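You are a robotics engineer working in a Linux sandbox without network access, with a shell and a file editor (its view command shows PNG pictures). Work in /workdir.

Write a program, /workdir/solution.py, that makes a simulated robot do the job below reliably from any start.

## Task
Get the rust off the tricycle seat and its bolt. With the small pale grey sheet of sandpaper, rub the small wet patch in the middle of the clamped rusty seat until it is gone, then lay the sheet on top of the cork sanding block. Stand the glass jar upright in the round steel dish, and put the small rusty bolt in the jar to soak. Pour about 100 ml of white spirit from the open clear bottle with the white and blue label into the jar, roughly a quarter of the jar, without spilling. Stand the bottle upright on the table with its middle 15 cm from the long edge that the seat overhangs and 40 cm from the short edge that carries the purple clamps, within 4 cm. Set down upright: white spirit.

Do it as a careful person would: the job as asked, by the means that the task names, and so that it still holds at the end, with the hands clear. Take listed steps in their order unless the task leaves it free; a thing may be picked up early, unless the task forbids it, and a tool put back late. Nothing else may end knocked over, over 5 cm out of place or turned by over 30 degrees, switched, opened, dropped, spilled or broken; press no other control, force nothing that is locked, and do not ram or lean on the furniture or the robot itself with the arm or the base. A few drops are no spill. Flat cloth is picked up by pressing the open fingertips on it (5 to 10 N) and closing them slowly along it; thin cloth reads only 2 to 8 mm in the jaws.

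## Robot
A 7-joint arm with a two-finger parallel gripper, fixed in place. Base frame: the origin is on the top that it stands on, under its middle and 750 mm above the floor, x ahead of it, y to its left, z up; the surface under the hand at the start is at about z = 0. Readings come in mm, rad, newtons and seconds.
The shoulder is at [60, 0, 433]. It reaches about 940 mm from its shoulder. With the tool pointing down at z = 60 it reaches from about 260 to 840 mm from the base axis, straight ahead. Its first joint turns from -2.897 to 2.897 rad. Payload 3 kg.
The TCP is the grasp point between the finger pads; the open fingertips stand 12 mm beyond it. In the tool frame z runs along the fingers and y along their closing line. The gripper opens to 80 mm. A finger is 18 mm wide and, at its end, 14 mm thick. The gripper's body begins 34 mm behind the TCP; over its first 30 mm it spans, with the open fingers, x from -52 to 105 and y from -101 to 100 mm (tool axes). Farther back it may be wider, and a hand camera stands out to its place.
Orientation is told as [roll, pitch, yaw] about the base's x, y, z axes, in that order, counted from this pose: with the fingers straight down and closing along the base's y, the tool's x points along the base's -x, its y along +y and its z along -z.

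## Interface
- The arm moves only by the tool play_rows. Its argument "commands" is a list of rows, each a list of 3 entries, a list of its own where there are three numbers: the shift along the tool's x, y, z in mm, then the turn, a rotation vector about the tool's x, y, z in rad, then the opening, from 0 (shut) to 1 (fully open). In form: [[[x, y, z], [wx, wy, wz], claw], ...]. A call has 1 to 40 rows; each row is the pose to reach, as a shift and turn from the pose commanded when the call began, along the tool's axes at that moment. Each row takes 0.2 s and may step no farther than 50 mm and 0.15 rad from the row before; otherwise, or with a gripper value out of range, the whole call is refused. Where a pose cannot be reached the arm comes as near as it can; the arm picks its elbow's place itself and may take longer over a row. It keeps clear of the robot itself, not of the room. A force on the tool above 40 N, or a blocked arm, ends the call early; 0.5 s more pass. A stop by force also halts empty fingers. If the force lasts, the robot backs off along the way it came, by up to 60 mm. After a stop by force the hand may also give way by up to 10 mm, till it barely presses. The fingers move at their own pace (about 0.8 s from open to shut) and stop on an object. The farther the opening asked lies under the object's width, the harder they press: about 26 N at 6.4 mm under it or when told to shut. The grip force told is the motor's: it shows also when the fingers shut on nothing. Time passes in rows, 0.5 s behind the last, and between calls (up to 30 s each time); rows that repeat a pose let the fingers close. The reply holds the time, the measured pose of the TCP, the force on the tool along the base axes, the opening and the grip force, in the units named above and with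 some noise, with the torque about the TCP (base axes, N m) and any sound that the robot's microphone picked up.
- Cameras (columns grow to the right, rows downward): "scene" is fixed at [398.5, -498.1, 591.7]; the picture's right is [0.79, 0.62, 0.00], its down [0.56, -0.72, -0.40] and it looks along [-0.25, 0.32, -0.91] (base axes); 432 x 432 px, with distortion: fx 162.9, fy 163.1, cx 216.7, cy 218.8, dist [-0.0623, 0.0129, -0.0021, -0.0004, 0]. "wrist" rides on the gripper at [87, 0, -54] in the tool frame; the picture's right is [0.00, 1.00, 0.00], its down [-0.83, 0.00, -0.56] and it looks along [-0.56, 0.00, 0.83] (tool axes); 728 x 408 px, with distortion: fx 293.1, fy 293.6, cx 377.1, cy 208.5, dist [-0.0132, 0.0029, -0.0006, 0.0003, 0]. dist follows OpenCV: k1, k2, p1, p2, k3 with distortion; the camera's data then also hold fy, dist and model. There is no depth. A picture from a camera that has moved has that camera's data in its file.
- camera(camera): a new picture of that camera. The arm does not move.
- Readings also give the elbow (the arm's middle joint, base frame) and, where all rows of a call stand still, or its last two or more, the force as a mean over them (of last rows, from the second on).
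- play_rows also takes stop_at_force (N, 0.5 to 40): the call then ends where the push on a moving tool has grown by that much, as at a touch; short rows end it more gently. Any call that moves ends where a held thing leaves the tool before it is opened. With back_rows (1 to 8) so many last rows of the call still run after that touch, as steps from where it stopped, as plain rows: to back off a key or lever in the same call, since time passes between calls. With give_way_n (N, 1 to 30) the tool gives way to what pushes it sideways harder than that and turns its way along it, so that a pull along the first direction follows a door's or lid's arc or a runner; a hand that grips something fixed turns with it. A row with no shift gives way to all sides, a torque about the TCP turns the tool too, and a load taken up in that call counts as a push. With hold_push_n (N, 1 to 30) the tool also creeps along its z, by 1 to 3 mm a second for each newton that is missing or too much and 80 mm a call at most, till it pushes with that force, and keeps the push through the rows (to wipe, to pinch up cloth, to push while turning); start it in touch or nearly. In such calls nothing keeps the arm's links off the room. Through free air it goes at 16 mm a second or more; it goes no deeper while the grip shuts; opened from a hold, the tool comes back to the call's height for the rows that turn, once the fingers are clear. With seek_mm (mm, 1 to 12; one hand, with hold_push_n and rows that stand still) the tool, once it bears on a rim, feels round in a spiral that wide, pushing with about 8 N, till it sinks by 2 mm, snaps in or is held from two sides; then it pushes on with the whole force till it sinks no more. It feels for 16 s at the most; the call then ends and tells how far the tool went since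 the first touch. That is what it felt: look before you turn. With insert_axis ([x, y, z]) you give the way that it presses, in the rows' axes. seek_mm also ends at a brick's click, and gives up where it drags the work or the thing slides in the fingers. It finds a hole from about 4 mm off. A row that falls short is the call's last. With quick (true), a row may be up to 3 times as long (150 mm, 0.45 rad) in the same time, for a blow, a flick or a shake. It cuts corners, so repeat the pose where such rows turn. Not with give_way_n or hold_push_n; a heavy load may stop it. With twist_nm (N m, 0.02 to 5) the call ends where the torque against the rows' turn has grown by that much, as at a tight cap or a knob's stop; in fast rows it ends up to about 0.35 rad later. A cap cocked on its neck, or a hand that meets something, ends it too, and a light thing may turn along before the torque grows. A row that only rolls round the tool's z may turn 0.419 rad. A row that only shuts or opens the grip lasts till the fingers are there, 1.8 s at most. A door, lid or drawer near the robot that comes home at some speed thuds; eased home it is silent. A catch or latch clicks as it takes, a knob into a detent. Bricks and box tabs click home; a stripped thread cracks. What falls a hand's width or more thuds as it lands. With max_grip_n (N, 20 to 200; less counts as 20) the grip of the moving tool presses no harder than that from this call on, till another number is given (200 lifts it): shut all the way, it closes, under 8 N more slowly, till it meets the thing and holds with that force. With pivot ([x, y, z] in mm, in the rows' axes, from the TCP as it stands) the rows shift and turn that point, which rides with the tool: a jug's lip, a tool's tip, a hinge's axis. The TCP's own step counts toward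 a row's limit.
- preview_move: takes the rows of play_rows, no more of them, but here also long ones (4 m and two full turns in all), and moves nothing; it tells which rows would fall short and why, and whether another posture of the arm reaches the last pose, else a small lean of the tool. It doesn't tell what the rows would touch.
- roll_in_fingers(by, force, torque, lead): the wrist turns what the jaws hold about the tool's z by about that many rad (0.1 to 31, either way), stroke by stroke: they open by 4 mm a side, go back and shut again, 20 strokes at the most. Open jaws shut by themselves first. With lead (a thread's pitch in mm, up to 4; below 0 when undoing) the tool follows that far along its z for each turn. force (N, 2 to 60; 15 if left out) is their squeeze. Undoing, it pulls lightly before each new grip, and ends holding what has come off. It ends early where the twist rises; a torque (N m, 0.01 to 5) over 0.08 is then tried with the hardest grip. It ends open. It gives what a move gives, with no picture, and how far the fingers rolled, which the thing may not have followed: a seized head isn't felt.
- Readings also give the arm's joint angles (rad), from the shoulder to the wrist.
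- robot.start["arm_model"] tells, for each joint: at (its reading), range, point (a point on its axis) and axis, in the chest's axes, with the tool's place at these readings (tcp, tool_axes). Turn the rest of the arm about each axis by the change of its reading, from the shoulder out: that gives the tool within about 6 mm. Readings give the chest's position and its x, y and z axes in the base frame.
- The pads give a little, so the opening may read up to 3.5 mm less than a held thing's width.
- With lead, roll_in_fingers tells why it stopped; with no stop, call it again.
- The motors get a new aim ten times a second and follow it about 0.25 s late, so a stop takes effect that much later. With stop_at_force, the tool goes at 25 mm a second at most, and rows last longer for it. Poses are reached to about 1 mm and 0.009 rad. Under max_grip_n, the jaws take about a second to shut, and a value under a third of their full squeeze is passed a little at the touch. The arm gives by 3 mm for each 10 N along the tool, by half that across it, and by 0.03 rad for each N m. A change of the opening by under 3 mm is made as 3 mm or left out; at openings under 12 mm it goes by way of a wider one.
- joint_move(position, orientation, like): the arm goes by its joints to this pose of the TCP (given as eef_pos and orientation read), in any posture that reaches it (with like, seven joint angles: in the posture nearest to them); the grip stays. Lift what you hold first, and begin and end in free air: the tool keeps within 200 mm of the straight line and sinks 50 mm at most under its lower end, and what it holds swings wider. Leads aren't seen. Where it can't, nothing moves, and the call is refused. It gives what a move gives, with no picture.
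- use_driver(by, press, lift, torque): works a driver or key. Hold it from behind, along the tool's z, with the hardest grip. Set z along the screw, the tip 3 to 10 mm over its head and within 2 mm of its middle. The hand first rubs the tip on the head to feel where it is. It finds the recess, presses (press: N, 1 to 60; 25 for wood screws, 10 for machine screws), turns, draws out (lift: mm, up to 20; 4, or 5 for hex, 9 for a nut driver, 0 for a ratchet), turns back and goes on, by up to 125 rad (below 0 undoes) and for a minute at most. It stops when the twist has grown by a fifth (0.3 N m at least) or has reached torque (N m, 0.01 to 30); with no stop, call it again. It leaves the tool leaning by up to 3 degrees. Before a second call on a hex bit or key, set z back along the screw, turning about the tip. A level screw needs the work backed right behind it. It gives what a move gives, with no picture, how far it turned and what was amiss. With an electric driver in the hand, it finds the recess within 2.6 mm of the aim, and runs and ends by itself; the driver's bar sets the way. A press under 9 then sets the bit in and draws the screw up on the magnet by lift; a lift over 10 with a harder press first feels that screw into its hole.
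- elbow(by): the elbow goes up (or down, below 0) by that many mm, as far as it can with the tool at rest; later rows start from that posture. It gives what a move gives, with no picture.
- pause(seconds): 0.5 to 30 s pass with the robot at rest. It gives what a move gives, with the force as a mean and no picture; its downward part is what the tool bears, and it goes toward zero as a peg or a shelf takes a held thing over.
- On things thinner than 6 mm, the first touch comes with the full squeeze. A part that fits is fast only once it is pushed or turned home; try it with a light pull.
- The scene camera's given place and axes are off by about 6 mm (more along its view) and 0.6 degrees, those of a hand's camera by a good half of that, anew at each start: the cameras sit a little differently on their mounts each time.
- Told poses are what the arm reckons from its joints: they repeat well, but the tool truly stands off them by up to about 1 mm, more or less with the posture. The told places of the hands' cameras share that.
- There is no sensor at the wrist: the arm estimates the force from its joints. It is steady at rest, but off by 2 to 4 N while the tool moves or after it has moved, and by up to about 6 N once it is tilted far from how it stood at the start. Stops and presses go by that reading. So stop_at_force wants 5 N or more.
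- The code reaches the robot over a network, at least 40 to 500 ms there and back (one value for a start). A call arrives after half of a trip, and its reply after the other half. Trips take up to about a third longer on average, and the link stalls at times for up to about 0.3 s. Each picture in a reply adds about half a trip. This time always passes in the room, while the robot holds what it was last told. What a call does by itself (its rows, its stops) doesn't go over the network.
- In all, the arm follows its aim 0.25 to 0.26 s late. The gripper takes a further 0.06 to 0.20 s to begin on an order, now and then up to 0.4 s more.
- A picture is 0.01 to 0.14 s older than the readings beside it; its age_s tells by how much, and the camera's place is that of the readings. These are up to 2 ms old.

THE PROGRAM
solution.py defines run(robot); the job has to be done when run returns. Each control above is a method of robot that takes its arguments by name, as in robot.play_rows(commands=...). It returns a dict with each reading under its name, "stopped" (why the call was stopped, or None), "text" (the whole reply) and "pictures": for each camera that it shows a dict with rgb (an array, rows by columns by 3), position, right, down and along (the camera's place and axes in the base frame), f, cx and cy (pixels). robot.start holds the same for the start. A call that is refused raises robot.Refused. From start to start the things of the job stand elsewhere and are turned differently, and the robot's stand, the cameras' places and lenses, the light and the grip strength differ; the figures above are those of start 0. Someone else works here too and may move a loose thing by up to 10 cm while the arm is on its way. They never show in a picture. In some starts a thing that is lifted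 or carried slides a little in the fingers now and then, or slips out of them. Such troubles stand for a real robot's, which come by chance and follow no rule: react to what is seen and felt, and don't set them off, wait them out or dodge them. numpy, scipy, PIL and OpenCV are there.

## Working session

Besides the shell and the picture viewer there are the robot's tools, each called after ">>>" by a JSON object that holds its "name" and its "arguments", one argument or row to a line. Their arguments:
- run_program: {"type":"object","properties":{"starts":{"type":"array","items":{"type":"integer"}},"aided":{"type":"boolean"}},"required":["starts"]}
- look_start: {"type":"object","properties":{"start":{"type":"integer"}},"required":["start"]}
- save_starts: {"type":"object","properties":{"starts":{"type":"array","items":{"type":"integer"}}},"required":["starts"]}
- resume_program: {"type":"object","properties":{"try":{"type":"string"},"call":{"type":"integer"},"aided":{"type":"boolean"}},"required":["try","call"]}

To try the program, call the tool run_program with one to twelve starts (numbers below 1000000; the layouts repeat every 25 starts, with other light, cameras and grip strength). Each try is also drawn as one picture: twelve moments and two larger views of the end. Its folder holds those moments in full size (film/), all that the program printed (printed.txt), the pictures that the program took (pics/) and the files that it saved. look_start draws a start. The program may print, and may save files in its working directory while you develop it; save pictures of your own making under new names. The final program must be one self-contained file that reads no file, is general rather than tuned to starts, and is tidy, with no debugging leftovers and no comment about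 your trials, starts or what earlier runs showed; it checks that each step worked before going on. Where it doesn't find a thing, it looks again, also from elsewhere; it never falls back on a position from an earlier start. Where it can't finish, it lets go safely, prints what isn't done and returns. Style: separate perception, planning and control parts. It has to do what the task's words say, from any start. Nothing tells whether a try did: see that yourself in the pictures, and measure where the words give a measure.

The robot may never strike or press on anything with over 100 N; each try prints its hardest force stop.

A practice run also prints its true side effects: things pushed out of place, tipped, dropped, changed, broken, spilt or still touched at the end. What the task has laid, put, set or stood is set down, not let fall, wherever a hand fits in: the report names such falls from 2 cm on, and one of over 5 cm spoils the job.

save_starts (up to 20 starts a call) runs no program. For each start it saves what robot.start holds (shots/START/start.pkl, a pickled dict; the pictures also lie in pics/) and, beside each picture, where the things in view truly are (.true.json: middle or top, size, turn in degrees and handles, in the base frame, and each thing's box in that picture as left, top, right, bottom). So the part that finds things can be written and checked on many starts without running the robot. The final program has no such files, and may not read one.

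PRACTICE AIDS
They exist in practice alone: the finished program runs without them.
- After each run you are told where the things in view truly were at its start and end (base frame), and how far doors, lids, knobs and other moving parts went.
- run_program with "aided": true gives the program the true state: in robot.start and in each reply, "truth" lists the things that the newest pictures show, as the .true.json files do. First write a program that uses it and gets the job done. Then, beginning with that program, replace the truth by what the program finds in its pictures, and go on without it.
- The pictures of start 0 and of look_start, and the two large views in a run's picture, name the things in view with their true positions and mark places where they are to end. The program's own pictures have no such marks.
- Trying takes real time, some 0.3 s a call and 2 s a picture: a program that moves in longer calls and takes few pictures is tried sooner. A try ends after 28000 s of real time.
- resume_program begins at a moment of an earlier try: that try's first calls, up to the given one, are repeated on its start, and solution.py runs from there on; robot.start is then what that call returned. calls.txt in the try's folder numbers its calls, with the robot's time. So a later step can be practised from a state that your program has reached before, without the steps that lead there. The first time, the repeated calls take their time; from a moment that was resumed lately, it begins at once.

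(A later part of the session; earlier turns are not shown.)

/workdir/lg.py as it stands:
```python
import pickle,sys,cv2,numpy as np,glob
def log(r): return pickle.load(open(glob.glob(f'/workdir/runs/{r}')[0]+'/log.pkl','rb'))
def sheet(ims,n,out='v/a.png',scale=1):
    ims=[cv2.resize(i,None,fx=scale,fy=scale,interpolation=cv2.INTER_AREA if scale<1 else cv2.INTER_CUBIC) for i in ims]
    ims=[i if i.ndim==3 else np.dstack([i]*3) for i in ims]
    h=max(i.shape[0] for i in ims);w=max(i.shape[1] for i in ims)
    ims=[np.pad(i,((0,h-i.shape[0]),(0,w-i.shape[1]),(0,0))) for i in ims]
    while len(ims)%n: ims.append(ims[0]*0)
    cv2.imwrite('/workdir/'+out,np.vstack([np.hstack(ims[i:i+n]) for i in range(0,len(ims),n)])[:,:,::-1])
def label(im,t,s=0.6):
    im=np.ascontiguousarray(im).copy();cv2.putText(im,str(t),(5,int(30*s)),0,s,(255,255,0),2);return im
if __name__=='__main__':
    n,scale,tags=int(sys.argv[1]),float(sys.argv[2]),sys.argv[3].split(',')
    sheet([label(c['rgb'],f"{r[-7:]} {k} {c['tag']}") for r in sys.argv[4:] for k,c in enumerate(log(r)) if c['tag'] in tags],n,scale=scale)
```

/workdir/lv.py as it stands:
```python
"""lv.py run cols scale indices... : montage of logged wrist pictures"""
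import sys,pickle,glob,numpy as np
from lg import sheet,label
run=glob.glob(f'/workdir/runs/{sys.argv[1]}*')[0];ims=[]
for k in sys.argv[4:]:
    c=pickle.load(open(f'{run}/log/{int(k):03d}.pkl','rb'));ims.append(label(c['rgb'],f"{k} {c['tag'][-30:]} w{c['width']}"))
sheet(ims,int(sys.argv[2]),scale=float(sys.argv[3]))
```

>>> {"name": "run_program", "arguments": {
  "starts": [303,306,329,337,325],
  "aided": true
}}

```text
start 303: the program ran to its end; ended at 668 s after 217 calls; force stops 1, the hardest at 40 N; side effects: none; picture: runs/065_start303/film.png
truly, at the start (base frame, mm): sandpaper middle [290.0, 248.0, 1.0], its own corners [[244.0, 254.0, 0.0], [315.0, 209.0, 0.0], [336.0, 241.0, 0.0], [264.0, 286.0, 0.0]], 100% lying open; sanding block middle [429.0, 401.0, 15.0], turned -45.0 degrees; glass jar middle [81.0, 308.0, 50.0], turned -64.0 degrees; steel parts dish middle [275.0, -22.0, 21.0], turned -160.0 degrees; white spirit bottle middle [542.0, 259.0, 122.0], turned 12.0 degrees; work table top [601.0, -63.0, 0.0], turned -45.0 degrees; cordless drill gear slider middle [522.0, -55.0, 238.0], slid to 0.0 (shut 0.0, open 14.0); cordless drill middle [529.0, -62.0, 146.0], turned -45.0 degrees; lamp head middle [641.0, 88.0, 218.0], turned to 0.0 degrees (shut -30.0, open 30.0); lamp button middle [629.0, 101.0, 145.0], slid to -0.0 (shut 0.0, open 4.0); work lamp middle [646.0, 83.0, 142.0], turned 133.0 degrees; cordless drill wire brush middle [631.0, -164.0, 202.0], turned to 0.0 degrees (shut 0.0, open 360.0); battery pack middle [509.0, -42.0, 28.0], turned -45.0 degrees; grey primer can cap middle [773.0, 59.0, 186.0], turned -35.0 degrees; battery pack middle [646.0, 83.0, 28.0], turned 133.0 degrees; wing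 nut middle [663.0, -19.0, 28.0], turned -45.0 degrees
truly, at the end (base frame, mm): sandpaper middle [436.0, 407.0, 32.0], its own corners [[478.0, 395.0, 34.0], [420.0, 446.0, 30.0], [394.0, 419.0, 32.0], [452.0, 367.0, 32.0]], 100% lying open; sanding block middle [429.0, 401.0, 15.0], turned -45.0 degrees; glass jar middle [291.0, -21.0, 64.0], turned -79.0 degrees; steel parts dish middle [275.0, -22.0, 21.0], turned -160.0 degrees; white spirit bottle middle [462.0, 248.0, 122.0], turned 4.0 degrees; work table top [601.0, -63.0, 0.0], turned -45.0 degrees; cordless drill middle [529.0, -62.0, 146.0], turned -45.0 degrees; battery pack middle [509.0, -42.0, 28.0], turned -45.0 degrees; flat screwdriver middle [548.0, -230.0, 15.0], turned 137.0 degrees; cordless drill wire brush middle [631.0, -164.0, 202.0], turned to 0.0 degrees (shut 0.0, open 360.0); wire brush middle [507.0, -264.0, 20.0], turned -45.0 degrees; work lamp middle [646.0, 83.0, 142.0], turned 133.0 degrees; lamp head middle [641.0, 88.0, 218.0], turned to 0.0 degrees (shut -30.0, open 30.0); cotton rag middle [339.0, -368.0, 4.0], its own corners [[311.0, -259.0, 12.0], [450.0, -344.0, 3.0], [371.0, -479.0, 3.0], [229.0, -392.0, 3.0]], 100% lying open; battery pack middle [646.0, 83.0, 28.0], turned 133.0 degrees; tricycle step plate middle [711.0, -67.0, 14.0], turned -45.0 degrees
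truly, parts that move: cordless drill gear slider slides from 0 (shut) to 14 (open) mm: 0 at the start, 0 to 0 on the way, 0 at the end; lamp head turns from -30 (shut) to 30 (open) degrees: 0 at the start, 0 to 0 on the way, 0 at the end; lamp button slides from 0 (shut) to 4 (open) mm: -0 at the start, -0 to -0 on the way, -0 at the end; cordless drill wire brush turns from 0 (shut) to 360 (open) degrees: 0 at the start, 0 to 0 on the way, 0 at the end; side clamp release lever turns from 0 (shut) to 12 (open) degrees: -0 at the start, -0 to -0 on the way, -0 at the end; corner clamp release lever turns from 0 (shut) to 12 (open) degrees: -0 at the start, -0 to -0 on the way, -0 at the end; side clamp jaw slides from 0 (shut) to 195 (open) mm: 45.6 at the start, 45.6 to 45.6 on the way, 45.6 at the end; corner clamp jaw slides from 0 (shut) to 195 (open) mm: 45.6 at the start, 45.6 to 45.6 on the way, 45.6 at the end
A thin film is left on the seat that the sheet does not take up.
The job is done.

start 306: the program ran to its end; ended at 512 s after 193 calls; force stops 1, the hardest at 40 N; side effects: none; picture: runs/065_start306/film.png
truly, at the start (base frame, mm): sandpaper middle [361.0, 177.0, 1.0], its own corners [[315.0, 183.0, 0.0], [386.0, 138.0, 0.0], [406.0, 171.0, 0.0], [335.0, 215.0, 0.0]], 100% lying open; sanding block middle [495.0, 314.0, 15.0], turned -16.0 degrees; glass jar middle [214.0, 295.0, 50.0], turned 172.0 degrees; steel parts dish middle [336.0, -22.0, 21.0], turned -43.0 degrees; rusty bolt middle [293.0, 173.0, 15.0], turned 149.0 degrees; white spirit bottle middle [583.0, 134.0, 122.0], turned -27.0 degrees; work table top [672.0, -134.0, 0.0], turned -45.0 degrees; tricycle seat middle [385.0, 455.0, 8.0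], turned -45.0 degrees
truly, at the end (base frame, mm): sandpaper middle [493.0, 312.0, 34.0], its own corners [[450.0, 304.0, 35.0], [526.0, 284.0, 35.0], [536.0, 320.0, 35.0], [461.0, 341.0, 35.0]], 100% lying open; sanding block middle [494.0, 314.0, 15.0], turned -16.0 degrees; glass jar middle [338.0, -19.0, 64.0], turned 159.0 degrees; steel parts dish middle [336.0, -22.0, 21.0], turned -43.0 degrees; white spirit bottle middle [531.0, 180.0, 122.0], turned -72.0 degrees; work table top [672.0, -134.0, 0.0], turned -45.0 degrees; cordless drill middle [599.0, -133.0, 146.0], turned -45.0 degrees; battery pack middle [580.0, -113.0, 28.0], turned -45.0 degrees; work lamp middle [716.0, 12.0, 142.0], turned 133.0 degrees; lamp head middle [712.0, 17.0, 218.0], turned to 0.0 degrees (shut -30.0, open 30.0); battery pack middle [716.0, 12.0, 28.0], turned 133.0 degrees; cordless drill wire brush middle [702.0, -235.0, 202.0], turned to 0.0 degrees (shut 0.0, open 360.0); tricycle step plate middle [781.0, -138.0, 14.0], turned -45.0 degrees; cotton rag middle [410.0, -439.0, 4.0], its own corners [[381.0, -330.0, 12.0], [521.0, -415.0, 3.0], [442.0, -550.0, 3.0], [300.0, -463.0, 3.0]], 100% lying open
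truly, parts that move: cordless drill gear slider slides from 0 (shut) to 14 (open) mm: 0 at the start, 0 to 0 on the way, 0 at the end; lamp head turns from -30 (shut) to 30 (open) degrees: 0 at the start, 0 to 0 on the way, 0 at the end; lamp button slides from 0 (shut) to 4 (open) mm: -0 at the start, -0 to -0 on the way, -0 at the end; cordless drill wire brush turns from 0 (shut) to 360 (open) degrees: 0 at the start, 0 to 0 on the way, 0 at the end; side clamp release lever turns from 0 (shut) to 12 (open) degrees: -0 at the start, -0 to -0 on the way, -0 at the end; corner clamp release lever turns from 0 (shut) to 12 (open) degrees: -0 at the start, -0 to -0 on the way, -0 at the end; side clamp jaw slides from 0 (shut) to 195 (open) mm: 45.6 at the start, 45.6 to 45.6 on the way, 45.6 at the end; corner clamp jaw slides from 0 (shut) to 195 (open) mm: 45.6 at the start, 45.6 to 45.6 on the way, 45.6 at the end
The job is done.

start 329: the program ran to its end; ended at 584 s after 184 calls; force stops 0; side effects: none; picture: runs/065_start329/film.png
truly, at the start (base frame, mm): sandpaper middle [219.0, 318.0, 1.0], its own corners [[173.0, 324.0, 0.0], [245.0, 280.0, 0.0], [265.0, 312.0, 0.0], [194.0, 357.0, 0.0]], 100% lying open; sanding block middle [505.0, 350.0, 15.0], turned -40.0 degrees; glass jar middle [59.0, 293.0, 50.0], turned 114.0 degrees; steel parts dish middle [249.0, -7.0, 21.0], turned -148.0 degrees; white spirit bottle middle [368.0, 373.0, 122.0], turned 39.0 degrees; work table top [530.0, 7.0, 0.0], turned -45.0 degrees; lamp head middle [570.0, 159.0, 218.0], turned to 0.0 degrees (shut -30.0, open 30.0); cordless drill gear slider middle [451.0, 16.0, 238.0], slid to 0.0 (shut 0.0, open 14.0); lamp button middle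 [558.0, 172.0, 145.0], slid to -0.0 (shut 0.0, open 4.0); cordless drill middle [458.0, 9.0, 146.0], turned -45.0 degrees; grey primer can cap middle [702.0, 130.0, 186.0], turned -35.0 degrees; cordless drill wire brush middle [560.0, -93.0, 202.0], turned to 0.0 degrees (shut 0.0, open 360.0); work lamp middle [575.0, 154.0, 142.0], turned 133.0 degrees; red paint can cap middle [765.0, 72.0, 186.0], turned -60.0 degrees; grey primer spray can middle [702.0, 130.0, 90.0], turned -35.0 degrees; battery pack middle [575.0, 154.0, 28.0], turned 133.0 degrees
truly, at the end (base frame, mm): sandpaper middle [506.0, 345.0, 34.0], its own corners [[471.0, 368.0, 35.0], [508.0, 302.0, 36.0], [542.0, 320.0, 35.0], [503.0, 388.0, 36.0]], 100% lying open; sanding block middle [505.0, 349.0, 15.0], turned -40.0 degrees; glass jar middle [268.0, -5.0, 64.0], turned 59.0 degrees; steel parts dish middle [249.0, -7.0, 21.0], turned -148.0 degrees; white spirit bottle middle [392.0, 321.0, 122.0], turned -30.0 degrees; work table top [530.0, 7.0, 0.0], turned -45.0 degrees; cordless drill middle [458.0, 9.0, 146.0], turned -45.0 degrees; battery pack middle [438.0, 28.0, 28.0], turned -45.0 degrees; wire brush middle [436.0, -193.0, 20.0], turned -45.0 degrees; cordless drill wire brush middle [560.0, -93.0, 202.0], turned to 0.0 degrees (shut 0.0, open 360.0); cotton rag middle [268.0, -298.0, 4.0], its own corners [[240.0, -188.0, 12.0], [379.0, -273.0, 3.0], [301.0, -409.0, 3.0], [158.0, -322.0, 3.0]], 100% lying open; work lamp middle [575.0, 154.0, 142.0], turned 133.0 degrees; lamp head middle [570.0, 159.0, 218.0], turned to 0.0 degrees (shut -30.0, open 30.0); battery pack middle [575.0, 154.0, 28.0], turned 133.0 degrees; tricycle step plate middle [640.0, 4.0, 14.0], turned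 -45.0 degrees; tricycle wheel middle [619.0, -300.0, 15.0], turned -25.0 degrees
truly, parts that move: lamp head turns from -30 (shut) to 30 (open) degrees: 0 at the start, 0 to 0 on the way, 0 at the end; cordless drill gear slider slides from 0 (shut) to 14 (open) mm: 0 at the start, 0 to 0 on the way, 0 at the end; lamp button slides from 0 (shut) to 4 (open) mm: -0 at the start, -0 to -0 on the way, -0 at the end; cordless drill wire brush turns from 0 (shut) to 360 (open) degrees: 0 at the start, 0 to 0 on the way, 0 at the end; cordless drill reversing slider slides from 0 (shut) to 6 (open) mm: 0 at the start, 0 to 0 on the way, 0 at the end; side clamp release lever turns from 0 (shut) to 12 (open) degrees: -0 at the start, -0 to -0 on the way, -0 at the end; corner clamp release lever turns from 0 (shut) to 12 (open) degrees: -0 at the start, -0 to -0 on the way, -0 at the end; side clamp jaw slides from 0 (shut) to 195 (open) mm: 45.6 at the start, 45.6 to 45.6 on the way, 45.6 at the end
The job is done.

start 337: the program ran to its end; ended at 584 s after 197 calls; force stops 0; side effects: none; picture: runs/065_start337/film.png
truly, at the start (base frame, mm): sandpaper middle [380.0, 70.0, 1.0], its own corners [[352.0, 107.0, 0.0], [371.0, 25.0, 0.0], [408.0, 33.0, 0.0], [389.0, 115.0, 0.0]], 100% lying open; sanding block middle [470.0, 56.0, 15.0], turned 13.0 degrees; glass jar middle [107.0, 275.0, 50.0], turned -153.0 degrees; steel parts dish middle [168.0, -203.0, 21.0], turned -82.0 degrees; white spirit bottle middle [498.0, -163.0, 122.0], turned -175.0 degrees; work table top [380.0, -370.0, 0.0], turned -90.0 degrees; cordless drill gear slider middle [330.0, -308.0, 238.0], slid to 0.0 (shut 0.0, open 14.0); lamp head middle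 [515.0, -291.0, 218.0], turned to 0.0 degrees (shut -30.0, open 30.0); lamp button middle [516.0, -274.0, 145.0], slid to -0.0 (shut 0.0, open 4.0); cordless drill middle [330.0, -318.0, 146.0], turned -90.0 degrees; work lamp middle [515.0, -298.0, 142.0], turned 88.0 degrees; grey primer can cap middle [588.0, -405.0, 186.0], turned -80.0 degrees; cordless drill wire brush middle [330.0, -463.0, 202.0], turned to 0.0 degrees (shut 0.0, open 360.0); battery pack middle [330.0, -290.0, 28.0], turned -90.0 degrees; battery pack middle [515.0, -298.0, 28.0], turned 88.0 degrees; wing nut middle [455.0, -382.0, 28.0], turned -90.0 degrees
truly, at the end (base frame, mm): sandpaper middle [476.0, 50.0, 34.0], its own corners [[509.0, 77.0, 34.0], [433.0, 59.0, 34.0], [442.0, 23.0, 35.0], [518.0, 40.0, 35.0]], 100% lying open; sanding block middle [470.0, 56.0, 15.0], turned 13.0 degrees; glass jar middle [178.0, -218.0, 64.0], turned 59.0 degrees; steel parts dish middle [168.0, -203.0, 21.0], turned -82.0 degrees; white spirit bottle middle [499.0, -51.0, 122.0], turned 139.0 degrees; work table top [380.0, -370.0, 0.0], turned -90.0 degrees; cordless drill middle [330.0, -318.0, 146.0], turned -90.0 degrees; cordless drill reversing slider middle [333.0, -299.0, 158.0], slid to 0.0 (shut 0.0, open 6.0); cordless drill trigger middle [330.0, -323.0, 154.0], slid to -0.0 (shut 0.0, open 9.0); battery pack middle [330.0, -290.0, 28.0], turned -90.0 degrees; wire brush middle [172.0, -445.0, 20.0], turned -90.0 degrees; flat screwdriver middle [225.0, -450.0, 15.0], turned 92.0 degrees; cotton rag middle [-21.0, -400.0, 4.0], its own corners [[36.0, -303.0, 12.0], [75.0, -461.0, 3.0], [-77.0, -502.0, 3.0], [-116.0, -340.0, 3.0]], 100% lying open; cordless drill wire brush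 middle [330.0, -463.0, 202.0], turned to 0.0 degrees (shut 0.0, open 360.0); work lamp middle [515.0, -298.0, 142.0], turned 88.0 degrees; lamp head middle [515.0, -291.0, 218.0], turned to 0.0 degrees (shut -30.0, open 30.0)
truly, parts that move: cordless drill gear slider slides from 0 (shut) to 14 (open) mm: 0 at the start, 0 to 0 on the way, 0 at the end; lamp head turns from -30 (shut) to 30 (open) degrees: 0 at the start, 0 to 0 on the way, 0 at the end; lamp button slides from 0 (shut) to 4 (open) mm: -0 at the start, -0 to -0 on the way, -0 at the end; cordless drill wire brush turns from 0 (shut) to 360 (open) degrees: 0 at the start, 0 to 0 on the way, 0 at the end; cordless drill reversing slider slides from 0 (shut) to 6 (open) mm: 0 at the start, 0 to 0 on the way, 0 at the end; side clamp release lever turns from 0 (shut) to 12 (open) degrees: -0 at the start, -0 to -0 on the way, -0 at the end; corner clamp release lever turns from 0 (shut) to 12 (open) degrees: -0 at the start, -0 to -0 on the way, -0 at the end; side clamp jaw slides from 0 (shut) to 195 (open) mm: 45.6 at the start, 45.6 to 45.6 on the way, 45.6 at the end
The job is done.

start 325: the program ran to its end; ended at 599 s after 199 calls; force stops 0; side effects: spilled 12 ml or g; something was spilt; picture: runs/065_start325/film.png
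truly, at the start (base frame, mm): sandpaper middle [354.0, -184.0, 1.0], its own corners [[360.0, -138.0, 0.0], [315.0, -209.0, 0.0], [347.0, -229.0, 0.0], [392.0, -158.0, 0.0]], 100% lying open; sanding block middle [455.0, -281.0, 15.0], turned -117.0 degrees; glass jar middle [332.0, 158.0, 50.0], turned -11.0 degrees; steel parts dish middle [156.0, -243.0, 21.0], turned 32.0 degrees; white spirit bottle middle [367.0, -418.0, 122.0], turned 123.0 degrees; work table top [43.0, -495.0, 0.0], turned -135.0 degrees; lamp head middle [194.0, -535.0, 218.0], turned to 0.0 degrees (shut -30.0, open 30.0); cordless drill middle [44.0, -423.0, 146.0], turned -135.0 degrees; lamp button middle [207.0, -523.0, 145.0], slid to -0.0 (shut 0.0, open 4.0); work lamp middle [189.0, -539.0, 142.0], turned 43.0 degrees; cordless drill wire brush middle [-58.0, -525.0, 202.0], turned to 0.0 degrees (shut 0.0, open 360.0); grey primer can cap middle [165.0, -667.0, 186.0], turned -125.0 degrees; battery pack middle [64.0, -403.0, 28.0], turned -135.0 degrees; battery pack middle [189.0, -539.0, 28.0], turned 43.0 degrees; wing nut middle [87.0, -556.0, 28.0], turned -135.0 degrees; grey primer spray can middle [165.0, -667.0, 90.0], turned -125.0 degrees
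truly, at the end (base frame, mm): sandpaper middle [453.0, -287.0, 34.0], its own corners [[455.0, -329.0, 32.0], [486.0, -262.0, 34.0], [453.0, -244.0, 35.0], [421.0, -312.0, 33.0]], 100% lying open; sanding block middle [454.0, -282.0, 15.0], turned -117.0 degrees; glass jar middle [160.0, -242.0, 64.0], turned -131.0 degrees; steel parts dish middle [156.0, -243.0, 21.0], turned 32.0 degrees; white spirit bottle middle [356.0, -356.0, 122.0], turned 45.0 degrees; work table top [43.0, -495.0, 0.0], turned -135.0 degrees; cordless drill middle [44.0, -423.0, 146.0], turned -135.0 degrees; battery pack middle [64.0, -403.0, 28.0], turned -135.0 degrees; cordless drill gear slider middle [51.0, -416.0, 238.0], slid to 0.0 (shut 0.0, open 14.0); work lamp middle [189.0, -539.0, 142.0], turned 43.0 degrees; lamp head middle [194.0, -535.0, 218.0], turned to 0.0 degrees (shut -30.0, open 30.0); battery pack middle [189.0, -539.0, 28.0], turned 43.0 degrees; cordless drill wire brush middle [-58.0, -525.0, 202.0], turned to 0.0 degrees (shut 0.0, open 360.0); tricycle step plate middle [39.0, -605.0, 14.0], turned -135.0 degrees; grey primer can cap middle [165.0, -667.0, 186.0], turned -125.0 degrees; grey primer spray can middle [165.0, -667.0, 90.0], turned -125.0 degrees
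truly, parts that move: lamp head turns from -30 (shut) to 30 (open) degrees: 0 at the start, 0 to 0 on the way, 0 at the end; lamp button slides from 0 (shut) to 4 (open) mm: -0 at the start, -0 to -0 on the way, -0 at the end; cordless drill wire brush turns from 0 (shut) to 360 (open) degrees: 0 at the start, 0 to 0 on the way, 0 at the end; cordless drill gear slider slides from 0 (shut) to 14 (open) mm: 0 at the start, 0 to 0 on the way, 0 at the end; cordless drill reversing slider slides from 0 (shut) to 6 (open) mm: 0 at the start, 0 to 0 on the way, 0 at the end; side clamp release lever turns from 0 (shut) to 12 (open) degrees: -0 at the start, -0 to -0 on the way, -0 at the end; corner clamp release lever turns from 0 (shut) to 12 (open) degrees: -0 at the start, -0 to -0 on the way, -0 at the end; side clamp jaw slides from 0 (shut) to 195 (open) mm: 45.6 at the start, 45.6 to 45.6 on the way, 45.6 at the end
The job is done.
```

```bash
cd /workdir; for s in 303 306 329 337; do echo == $s; grep -E "pinch|STOP|held sheet|rest|raised|patch " runs/065_start$s/dev.txt | cut -c1-150; cat runs/065_start$s/printed.txt | cut -c1-200; done; echo; sed -n '/== soak_bolt/,$p' runs/065_start325/dev.txt | cut -c1-220; grep -E "pinch|rest|jar" runs/065_start325/dev.txt | cut -c1-120
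```

```text
== 303
#26 patch [-617.8  241. ] 1108 0.52
  STOP stopped in row 4: the force on the tool passed its limit at 40 N (the readings are from after the stop); the commanded p rub_patch/take_sheet/p
  pinch w 3.5 drag 9 q [ 0.8  0.7  0.   2.7  0.1 -0.3 -0.3]
held sheet w 1.9 grip 31.2 t 197.3
#28 rest 0.52 [-617.9  239. ]
#29 rest 0.58 [-618.   238.8]
#30 rest 0.60 [-617.8  239.7]
== rub_patch True t 333.8
held sheet w 1.9 grip 30.8 t 333.8
A thin film is left on the seat that the sheet does not take up.
The job is done.
== 306
#26 patch [-619.8  240.1] 1123 0.51
  STOP stopped in row 7: the force on the tool passed its limit at 40 N (the readings are from after the stop); the commanded p rub_patch/take_sheet/p
  pinch w 2.2 drag 9 q [ 0.5  0.7 -0.   2.7 -0.  -0.3 -0.5]
held sheet w 2.2 grip 14.3 t 177.8
#28 rest 0.34 [-618.3  241.6]
== rub_patch True t 221.7
held sheet w 2.2 grip 14.1 t 221.7
The job is done.
== 329
#26 patch [-617.9  242.2] 1058 0.39
  pinch w 2.2 drag 18 q [ 1.2  0.7 -0.2  2.7 -0.6 -0.3 -2.5]
held sheet w 2.2 grip 35.2 t 192.9
#28 rest 0.33 [-612.9  244.7]
== rub_patch True t 239.8
held sheet w 2.2 grip 35.3 t 239.8
The job is done.
== 337
#26 patch [-617.8  239.4] 1077 0.5
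  pinch w 2.2 drag 18 q [ 2.2 -0.9 -2.5  2.6 -2.   0.5 -1.8]
held sheet w 2.2 grip 6.8 t 184.1
#28 rest 0.26 [-616.1  240.7]
== rub_patch True t 232.7
held sheet w 2.2 grip 7.0 t 232.7
The job is done.

== soak_bolt True t 424.5
  plan approach way0 J mark 1.18 lean 90 10s
  jump ok off 60 sink 11 len 189 dq 0.10
#41 look bottle [-284.8  175.4    0. ] [0.84] err 1.3
held bottle w 71.6 grip 20.6 t 456.8
  plan check_jar way0  mark -0.27 lean 90 0s
#43 look jar [-260.9  -96.    14. ] [0.15, 0.72] err 0.9
#47 gauge [137.5, 1.2] [17.2  0.3  8.7] [-0.7 -1.2] w 71.6 tilt 88.0 true (array([20.4, -0.3,  7.6]), 88)
#50 gauge [77.5, 1.39] [17.6  0.2  8.9] [-0.7 -0.9] w 71.6 tilt 85.4 true (array([20.4, -0.5,  7.7]), 86)
  left 77.5 head 6.25
#53 gauge [42.5, 1.29] [17.7  0.2  8.8] [-0.6 -1. ] w 71.6 tilt 85.8 true (array([20.5, -0.3,  8.2]), 86)
  left 42.5 head 6.25
== pour True t 567.1
held bottle w 71.3 grip 20.3 t 567.1
  touch -2.7 w 71.3 F [-3.3, 1.0, 1.4] -> [-2.6, 2.8, 2.6]
#54 look bottle [-320.3  123.5    0. ] [0.69] err 0.7
== stand_bottle True t 585.3
MB 585 cpu 216
build True 43s goal [-320.   118.6] seat [-636.6  239.2] mount [ 1.5 -1.4  3.5 -0.1 -0.3 -0. ] [0.59, 0.83, 0.29, 0.93, 
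build True 70s goal [-317.6  117.3] seat [-638.7  241.2] mount [ 1.5 -0.9  3.4 -0.1 -0.3 -0. ] [0.62, 0.86, 0.32, 1.05, 
#26 look jar [-666.6 -257.7    0. ] [0.68] err 0.5
  pinch w 2.2 drag 18 q [-0.6  0.7  0.1  2.7  0.2 -0.3 -0.2]
#29 rest 0.34 [-618.6  238.8]
  choose raised NoWay('there is no clear way for the arm') in stand_jar/make_room/can_go
#35 look jar [-666.6 -257.7    0. ] [0.81] err 0.5
held jar w 5.8 grip 29.0 t 360.6
#37 look jar [-261.8  -98.6   14. ] [0.2, 0.85] err 1.7
== stand_jar True t 380.4
#39 look jar [-261.8  -98.6   14. ] [0.34, 0.87] err 1.7
#40 look jar [-261.8  -96.8   14. ] [0.31, 0.72] err 0.7
  plan check_jar way0  mark -0.27 lean 90 0s
#43 look jar [-260.9  -96.    14. ] [0.15, 0.72] err 0.9
```

```bash
cd /workdir; sed -n '/^class BottleHold/,$p' src/q_routes.py
```

```text
class BottleHold(Hold):
    """The bottle in a level grip round its body, with the camera on top."""

    NAME, WIDTHS = "bottle", (55.0, 78.0)
    LIFT, LOWERING = 15.0, 30.0
    CARRY = dict(heights=(135, 230, 360), margin=15, may_jump=False)
    PACE = dict(step=20, turn=0.06)
    UPRIGHT, SQUEEZE = True, 24.0
    APPROACH, OVER_MOUTH = 70.0, BOTTLE_HEIGHT + 42
    SLANTS = np.array([90, 60, 35]) * DEG
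    PLAY, CLEAR_OUTLINE = np.array([2.0, 1.0, 2.0, 1e-3, 0.02, 0.008]), 1.3

    def __init__(self, height=100.0, slant=SLANTS[0]):
        super().__init__()
        self.height, self.slant = height, slant
        self.bottle = BottlePose(np.array([LABEL_TOP - height, 0, 5.0]), np.array([1.0, 0, 0]))

    @classmethod
    def all(cls):
        return sorted((cls(height, slant) for height in (100.0, 120.0) for slant in cls.SLANTS), key=lambda hold: hold.cost)

    @property
    def cost(self):
        return (self.height - 100) / 40 + (self.SLANTS[0] - self.slant)

    @property
    def spheres(self):
        heights = np.arange(30.0, BOTTLE_HEIGHT, 20.0)
        body = np.c_[self.bottle.at(heights[:, None]), bottle_radius(heights)]
        foot = self.bottle.wall(np.zeros(12), np.full(12, BOTTLE_RADIUS), around(12), UP)
        return np.vstack([body, np.c_[foot, np.zeros(12)], super().spheres])

    def refit(self, view):
        """Notes how the bottle sits in the fingers, since it may slide."""
        bottle, score = fit_bottle(view, self.bottle, self.PLAY)
        if score > self.CLEAR_OUTLINE:
            self.bottle = bottle

    def at(self, foot, yaw):
        angles = pose(np.zeros(3), yaw, np.pi / 2 + np.arcsin(self.bottle.axis[2]), np.pi)
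        return shifted(angles, foot - axes_of(angles) @ self.bottle.at(0))

    def way_in(self, grasp):
        near = shifted(grasp, -heading(grasp[3]) * self.APPROACH)
        return [raised(near, self.OVER_MOUTH - near[2]), near]

    def way_down(self, down):
        return [raised(down, self.LOWERING + 5), raised(down, self.LOWERING)]

    def glance(self, here, jar, solids):
        """Out to a pose with the bottle tipped part way, where the jar shows next to it, and back."""
        routes, costs = [], []
        for turn, side, lean, height in itertools.product((0, -0.5, 0.5), (1, -1), (65, 80), (140, 190)):
            aside = pose(UP * (jar.top + height), here[3] + turn, lean * DEG, np.pi + side * 45 * DEG)
            routes.append([here, aimed(aside, at_height(jar.place, jar.top), 16 * DEG, side * 38 * DEG), here])
            costs.append(abs(turn) / 2 + lean / 50 + height / 300)
        return Stage(np.array(routes), solids, np.array(costs), self.spheres, (0,), 10, False)

    def pour(self, jar, solids, slant):
        paths = [PourPath(self, jar, yaw, side * slant, solids) for yaw in around(36) for side in (1, -1)]
        tipping = np.array([path.at(PourPath.TILTS[::3]) for path in paths])
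        costs = [(path.heights[-3] - jar.top - 20) / 50 + self.SLANTS[0] - slant for path in paths]
        routes = np.concatenate([tipping, tipping[:, -2::-1]], 1)
        return Stage(routes, solids + [jar], costs, self.spheres, (0, 230, 360), 10, False)


class PourPath:
    """Poses that tip the bottle with its lip over the jar, as low as there is room for.

    The bottle tips toward a side that lies by the slant to the right of where the level fingers point."""

    TILTS = np.arange(0, 106, 5) * DEG
    LIP_SHORT_OF_MIDDLE = 7.0
    GAP = 13.0

    def __init__(self, hold, jar, yaw, slant, solids):
        self.yaw, self.slant = yaw, slant
        self.lip = hold.bottle.at(BOTTLE_HEIGHT) + np.array([0, np.sin(slant), np.cos(slant)]) * BOTTLE_NECK
        self.aim = at_height(jar.place, 0) - heading(yaw - slant) * self.LIP_SHORT_OF_MIDDLE
        spheres = np.vstack([Planner.HAND, hold.spheres])
        radii = spheres[:, 3]
        self.heights = np.zeros(len(self.TILTS))
        poses = self.at(self.TILTS)
        centres = poses[:, None, :3] + spheres[:, :3] @ axes_of(poses).transpose(0, 2, 1)
        needed = radii - centres[..., 2]
        for solid in [solid for solid in solids if solid.top <= jar.top] + [jar, STAND_PLATE]:
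            beside = np.maximum(solid.distance(centres * [1, 1, 0]) - self.GAP, 0)
            over = solid.top + np.sqrt(np.maximum(radii ** 2 - beside ** 2, 0)) - centres[..., 2]
            needed = np.where(beside <= radii, np.maximum(needed, over), needed)
        lowest = np.maximum.accumulate(needed.max(1)[::-1])[::-1] + self.GAP
        self.heights = np.maximum(lowest, np.interp(self.TILTS, [10 * DEG, 40 * DEG], [lowest[0], 0]))

    def at(self, tilts):
        tilts = np.atleast_1d(tilts)
        sin, cos = np.sin(self.slant), np.cos(self.slant)
        poses = np.c_[self.aim + UP * np.interp(tilts, self.TILTS, self.heights)[:, None],
                      self.yaw - self.slant + np.arctan2(sin, cos * np.cos(tilts)), np.arccos(cos * np.sin(tilts)),
                      np.pi + np.arctan2(sin * np.sin(tilts), np.cos(tilts))]
        poses[:, :3] -= axes_of(poses) @ self.lip
        return poses

    def between(self, first, last):
        return self.at(np.linspace(first, last, int(abs(last - first) / (5 * DEG)) + 2))
```

```bash
cd /workdir; python lv.py 065_start325 3 0.62 43 47 48 50 51 53 54 55; ls runs/065_start325/film; sed -n '160,200p' runs/065_start325/calls.txt | cut -c1-110
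```

```text
00_0s.png
01_17s.png
02_44s.png
03_94s.png
04_111s.png
05_176s.png
06_215s.png
07_294s.png
08_352s.png
09_413s.png
10_521s.png
11_599s.png
160 498.4 s pause
161 498.7 s camera
162 501.4 s play_rows
163 503.2 s pause
164 503.5 s camera
165 506.4 s play_rows
166 513.2 s play_rows
167 518.0 s pause
168 519.4 s play_rows
169 521.2 s pause
170 521.4 s camera
171 524.2 s play_rows
172 526.0 s pause
173 526.3 s camera
174 529.1 s play_rows
175 530.9 s pause
176 531.2 s camera
177 534.1 s play_rows
178 540.9 s play_rows
179 545.7 s pause
180 547.1 s play_rows
181 548.9 s pause
182 549.2 s camera
183 552.1 s play_rows
184 553.9 s pause
185 554.1 s camera
186 557.1 s play_rows
187 559.0 s pause
188 559.3 s camera
189 567.1 s play_rows
190 574.2 s play_rows
191 575.4 s play_rows
192 579.0 s play_rows
193 580.5 s play_rows
194 582.7 s play_rows
195 585.3 s play_rows
196 585.6 s camera
197 592.5 s play_rows
198 598.8 s play_rows
199 599.1 s camera
```

View /workdir/v/a.png

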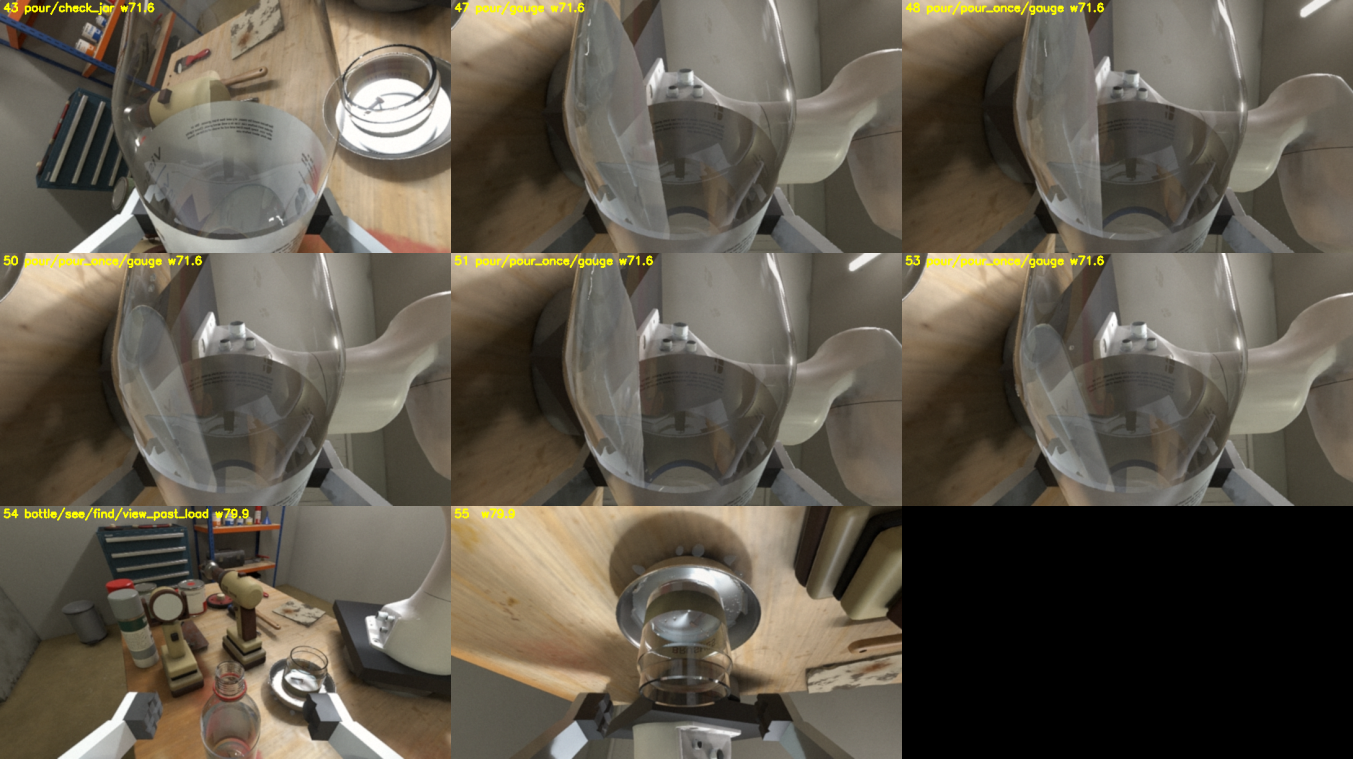

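```bash
cd /workdir && ls && wc -l src/* && ls runs/065_start325 runs/065_start325/film && cat runs/065_start325/printed.txt | tail -30
```

```text
__pycache__
bolts.py
build.py
cl.py
crop.py
crops.py
dev.py
dev2.py
dev3.py
devrun.py
dv.sh
dv2.sh
ed.py
geo.py
jl.py
lg.py
lib.py
liq.py
liqv.py
lv.py
mock.py
mock2.py
mock_hooks.py
mont.py
mv.py
nj.py
nw.py
old
pch.py
pics
pinch.py
pinch2.py
pinch3.py
pinch4.py
pv.py
ratio.py
runs
shc.py
shots
solution.py
sprag.py
src
start0
strip.py
t1.py
t10.py
t11.py
t12.py
t13.py
t14.py
t15.py
t16.py
t17.py
t18.py
t19.py
t2.py
t20.py
t21.py
t3.py
t4.py
t5.py
t6.py
t7.py
t8.py
t9.py
tab.py
tab2.py
tb.py
tb2.py
tb3.py
tb4.py
tg.py
tg2.py
tg3.py
tg4.py
tgv.py
tl.py
tsv.py
v
wipe.py
    91 src/a_head.py
    48 src/b_things.py
   188 src/c_view.py
   239 src/d_find.py
   146 src/e_room.py
   120 src/f_bottle.py
   153 src/g_scene.py
    89 src/k_kin.py
   256 src/p_plan.py
   352 src/q_routes.py
   153 src/r_arm.py
   127 src/s_scout.py
   347 src/t_job.py
  2309 total
runs/065_start325:
before_lay_sheet.pkl
before_pour.pkl
before_rub_patch.pkl
before_soak_bolt.pkl
before_stand_bottle.pkl
before_stand_jar.pkl
before_survey.pkl
calls.txt
dev.txt
film
film.png
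log
noway.pkl
pics
printed.txt
solution.py

runs/065_start325/film:
00_0s.png
01_17s.png
02_44s.png
03_94s.png
04_111s.png
05_176s.png
06_215s.png
07_294s.png
08_352s.png
09_413s.png
10_521s.png
11_599s.png
The job is done.
```

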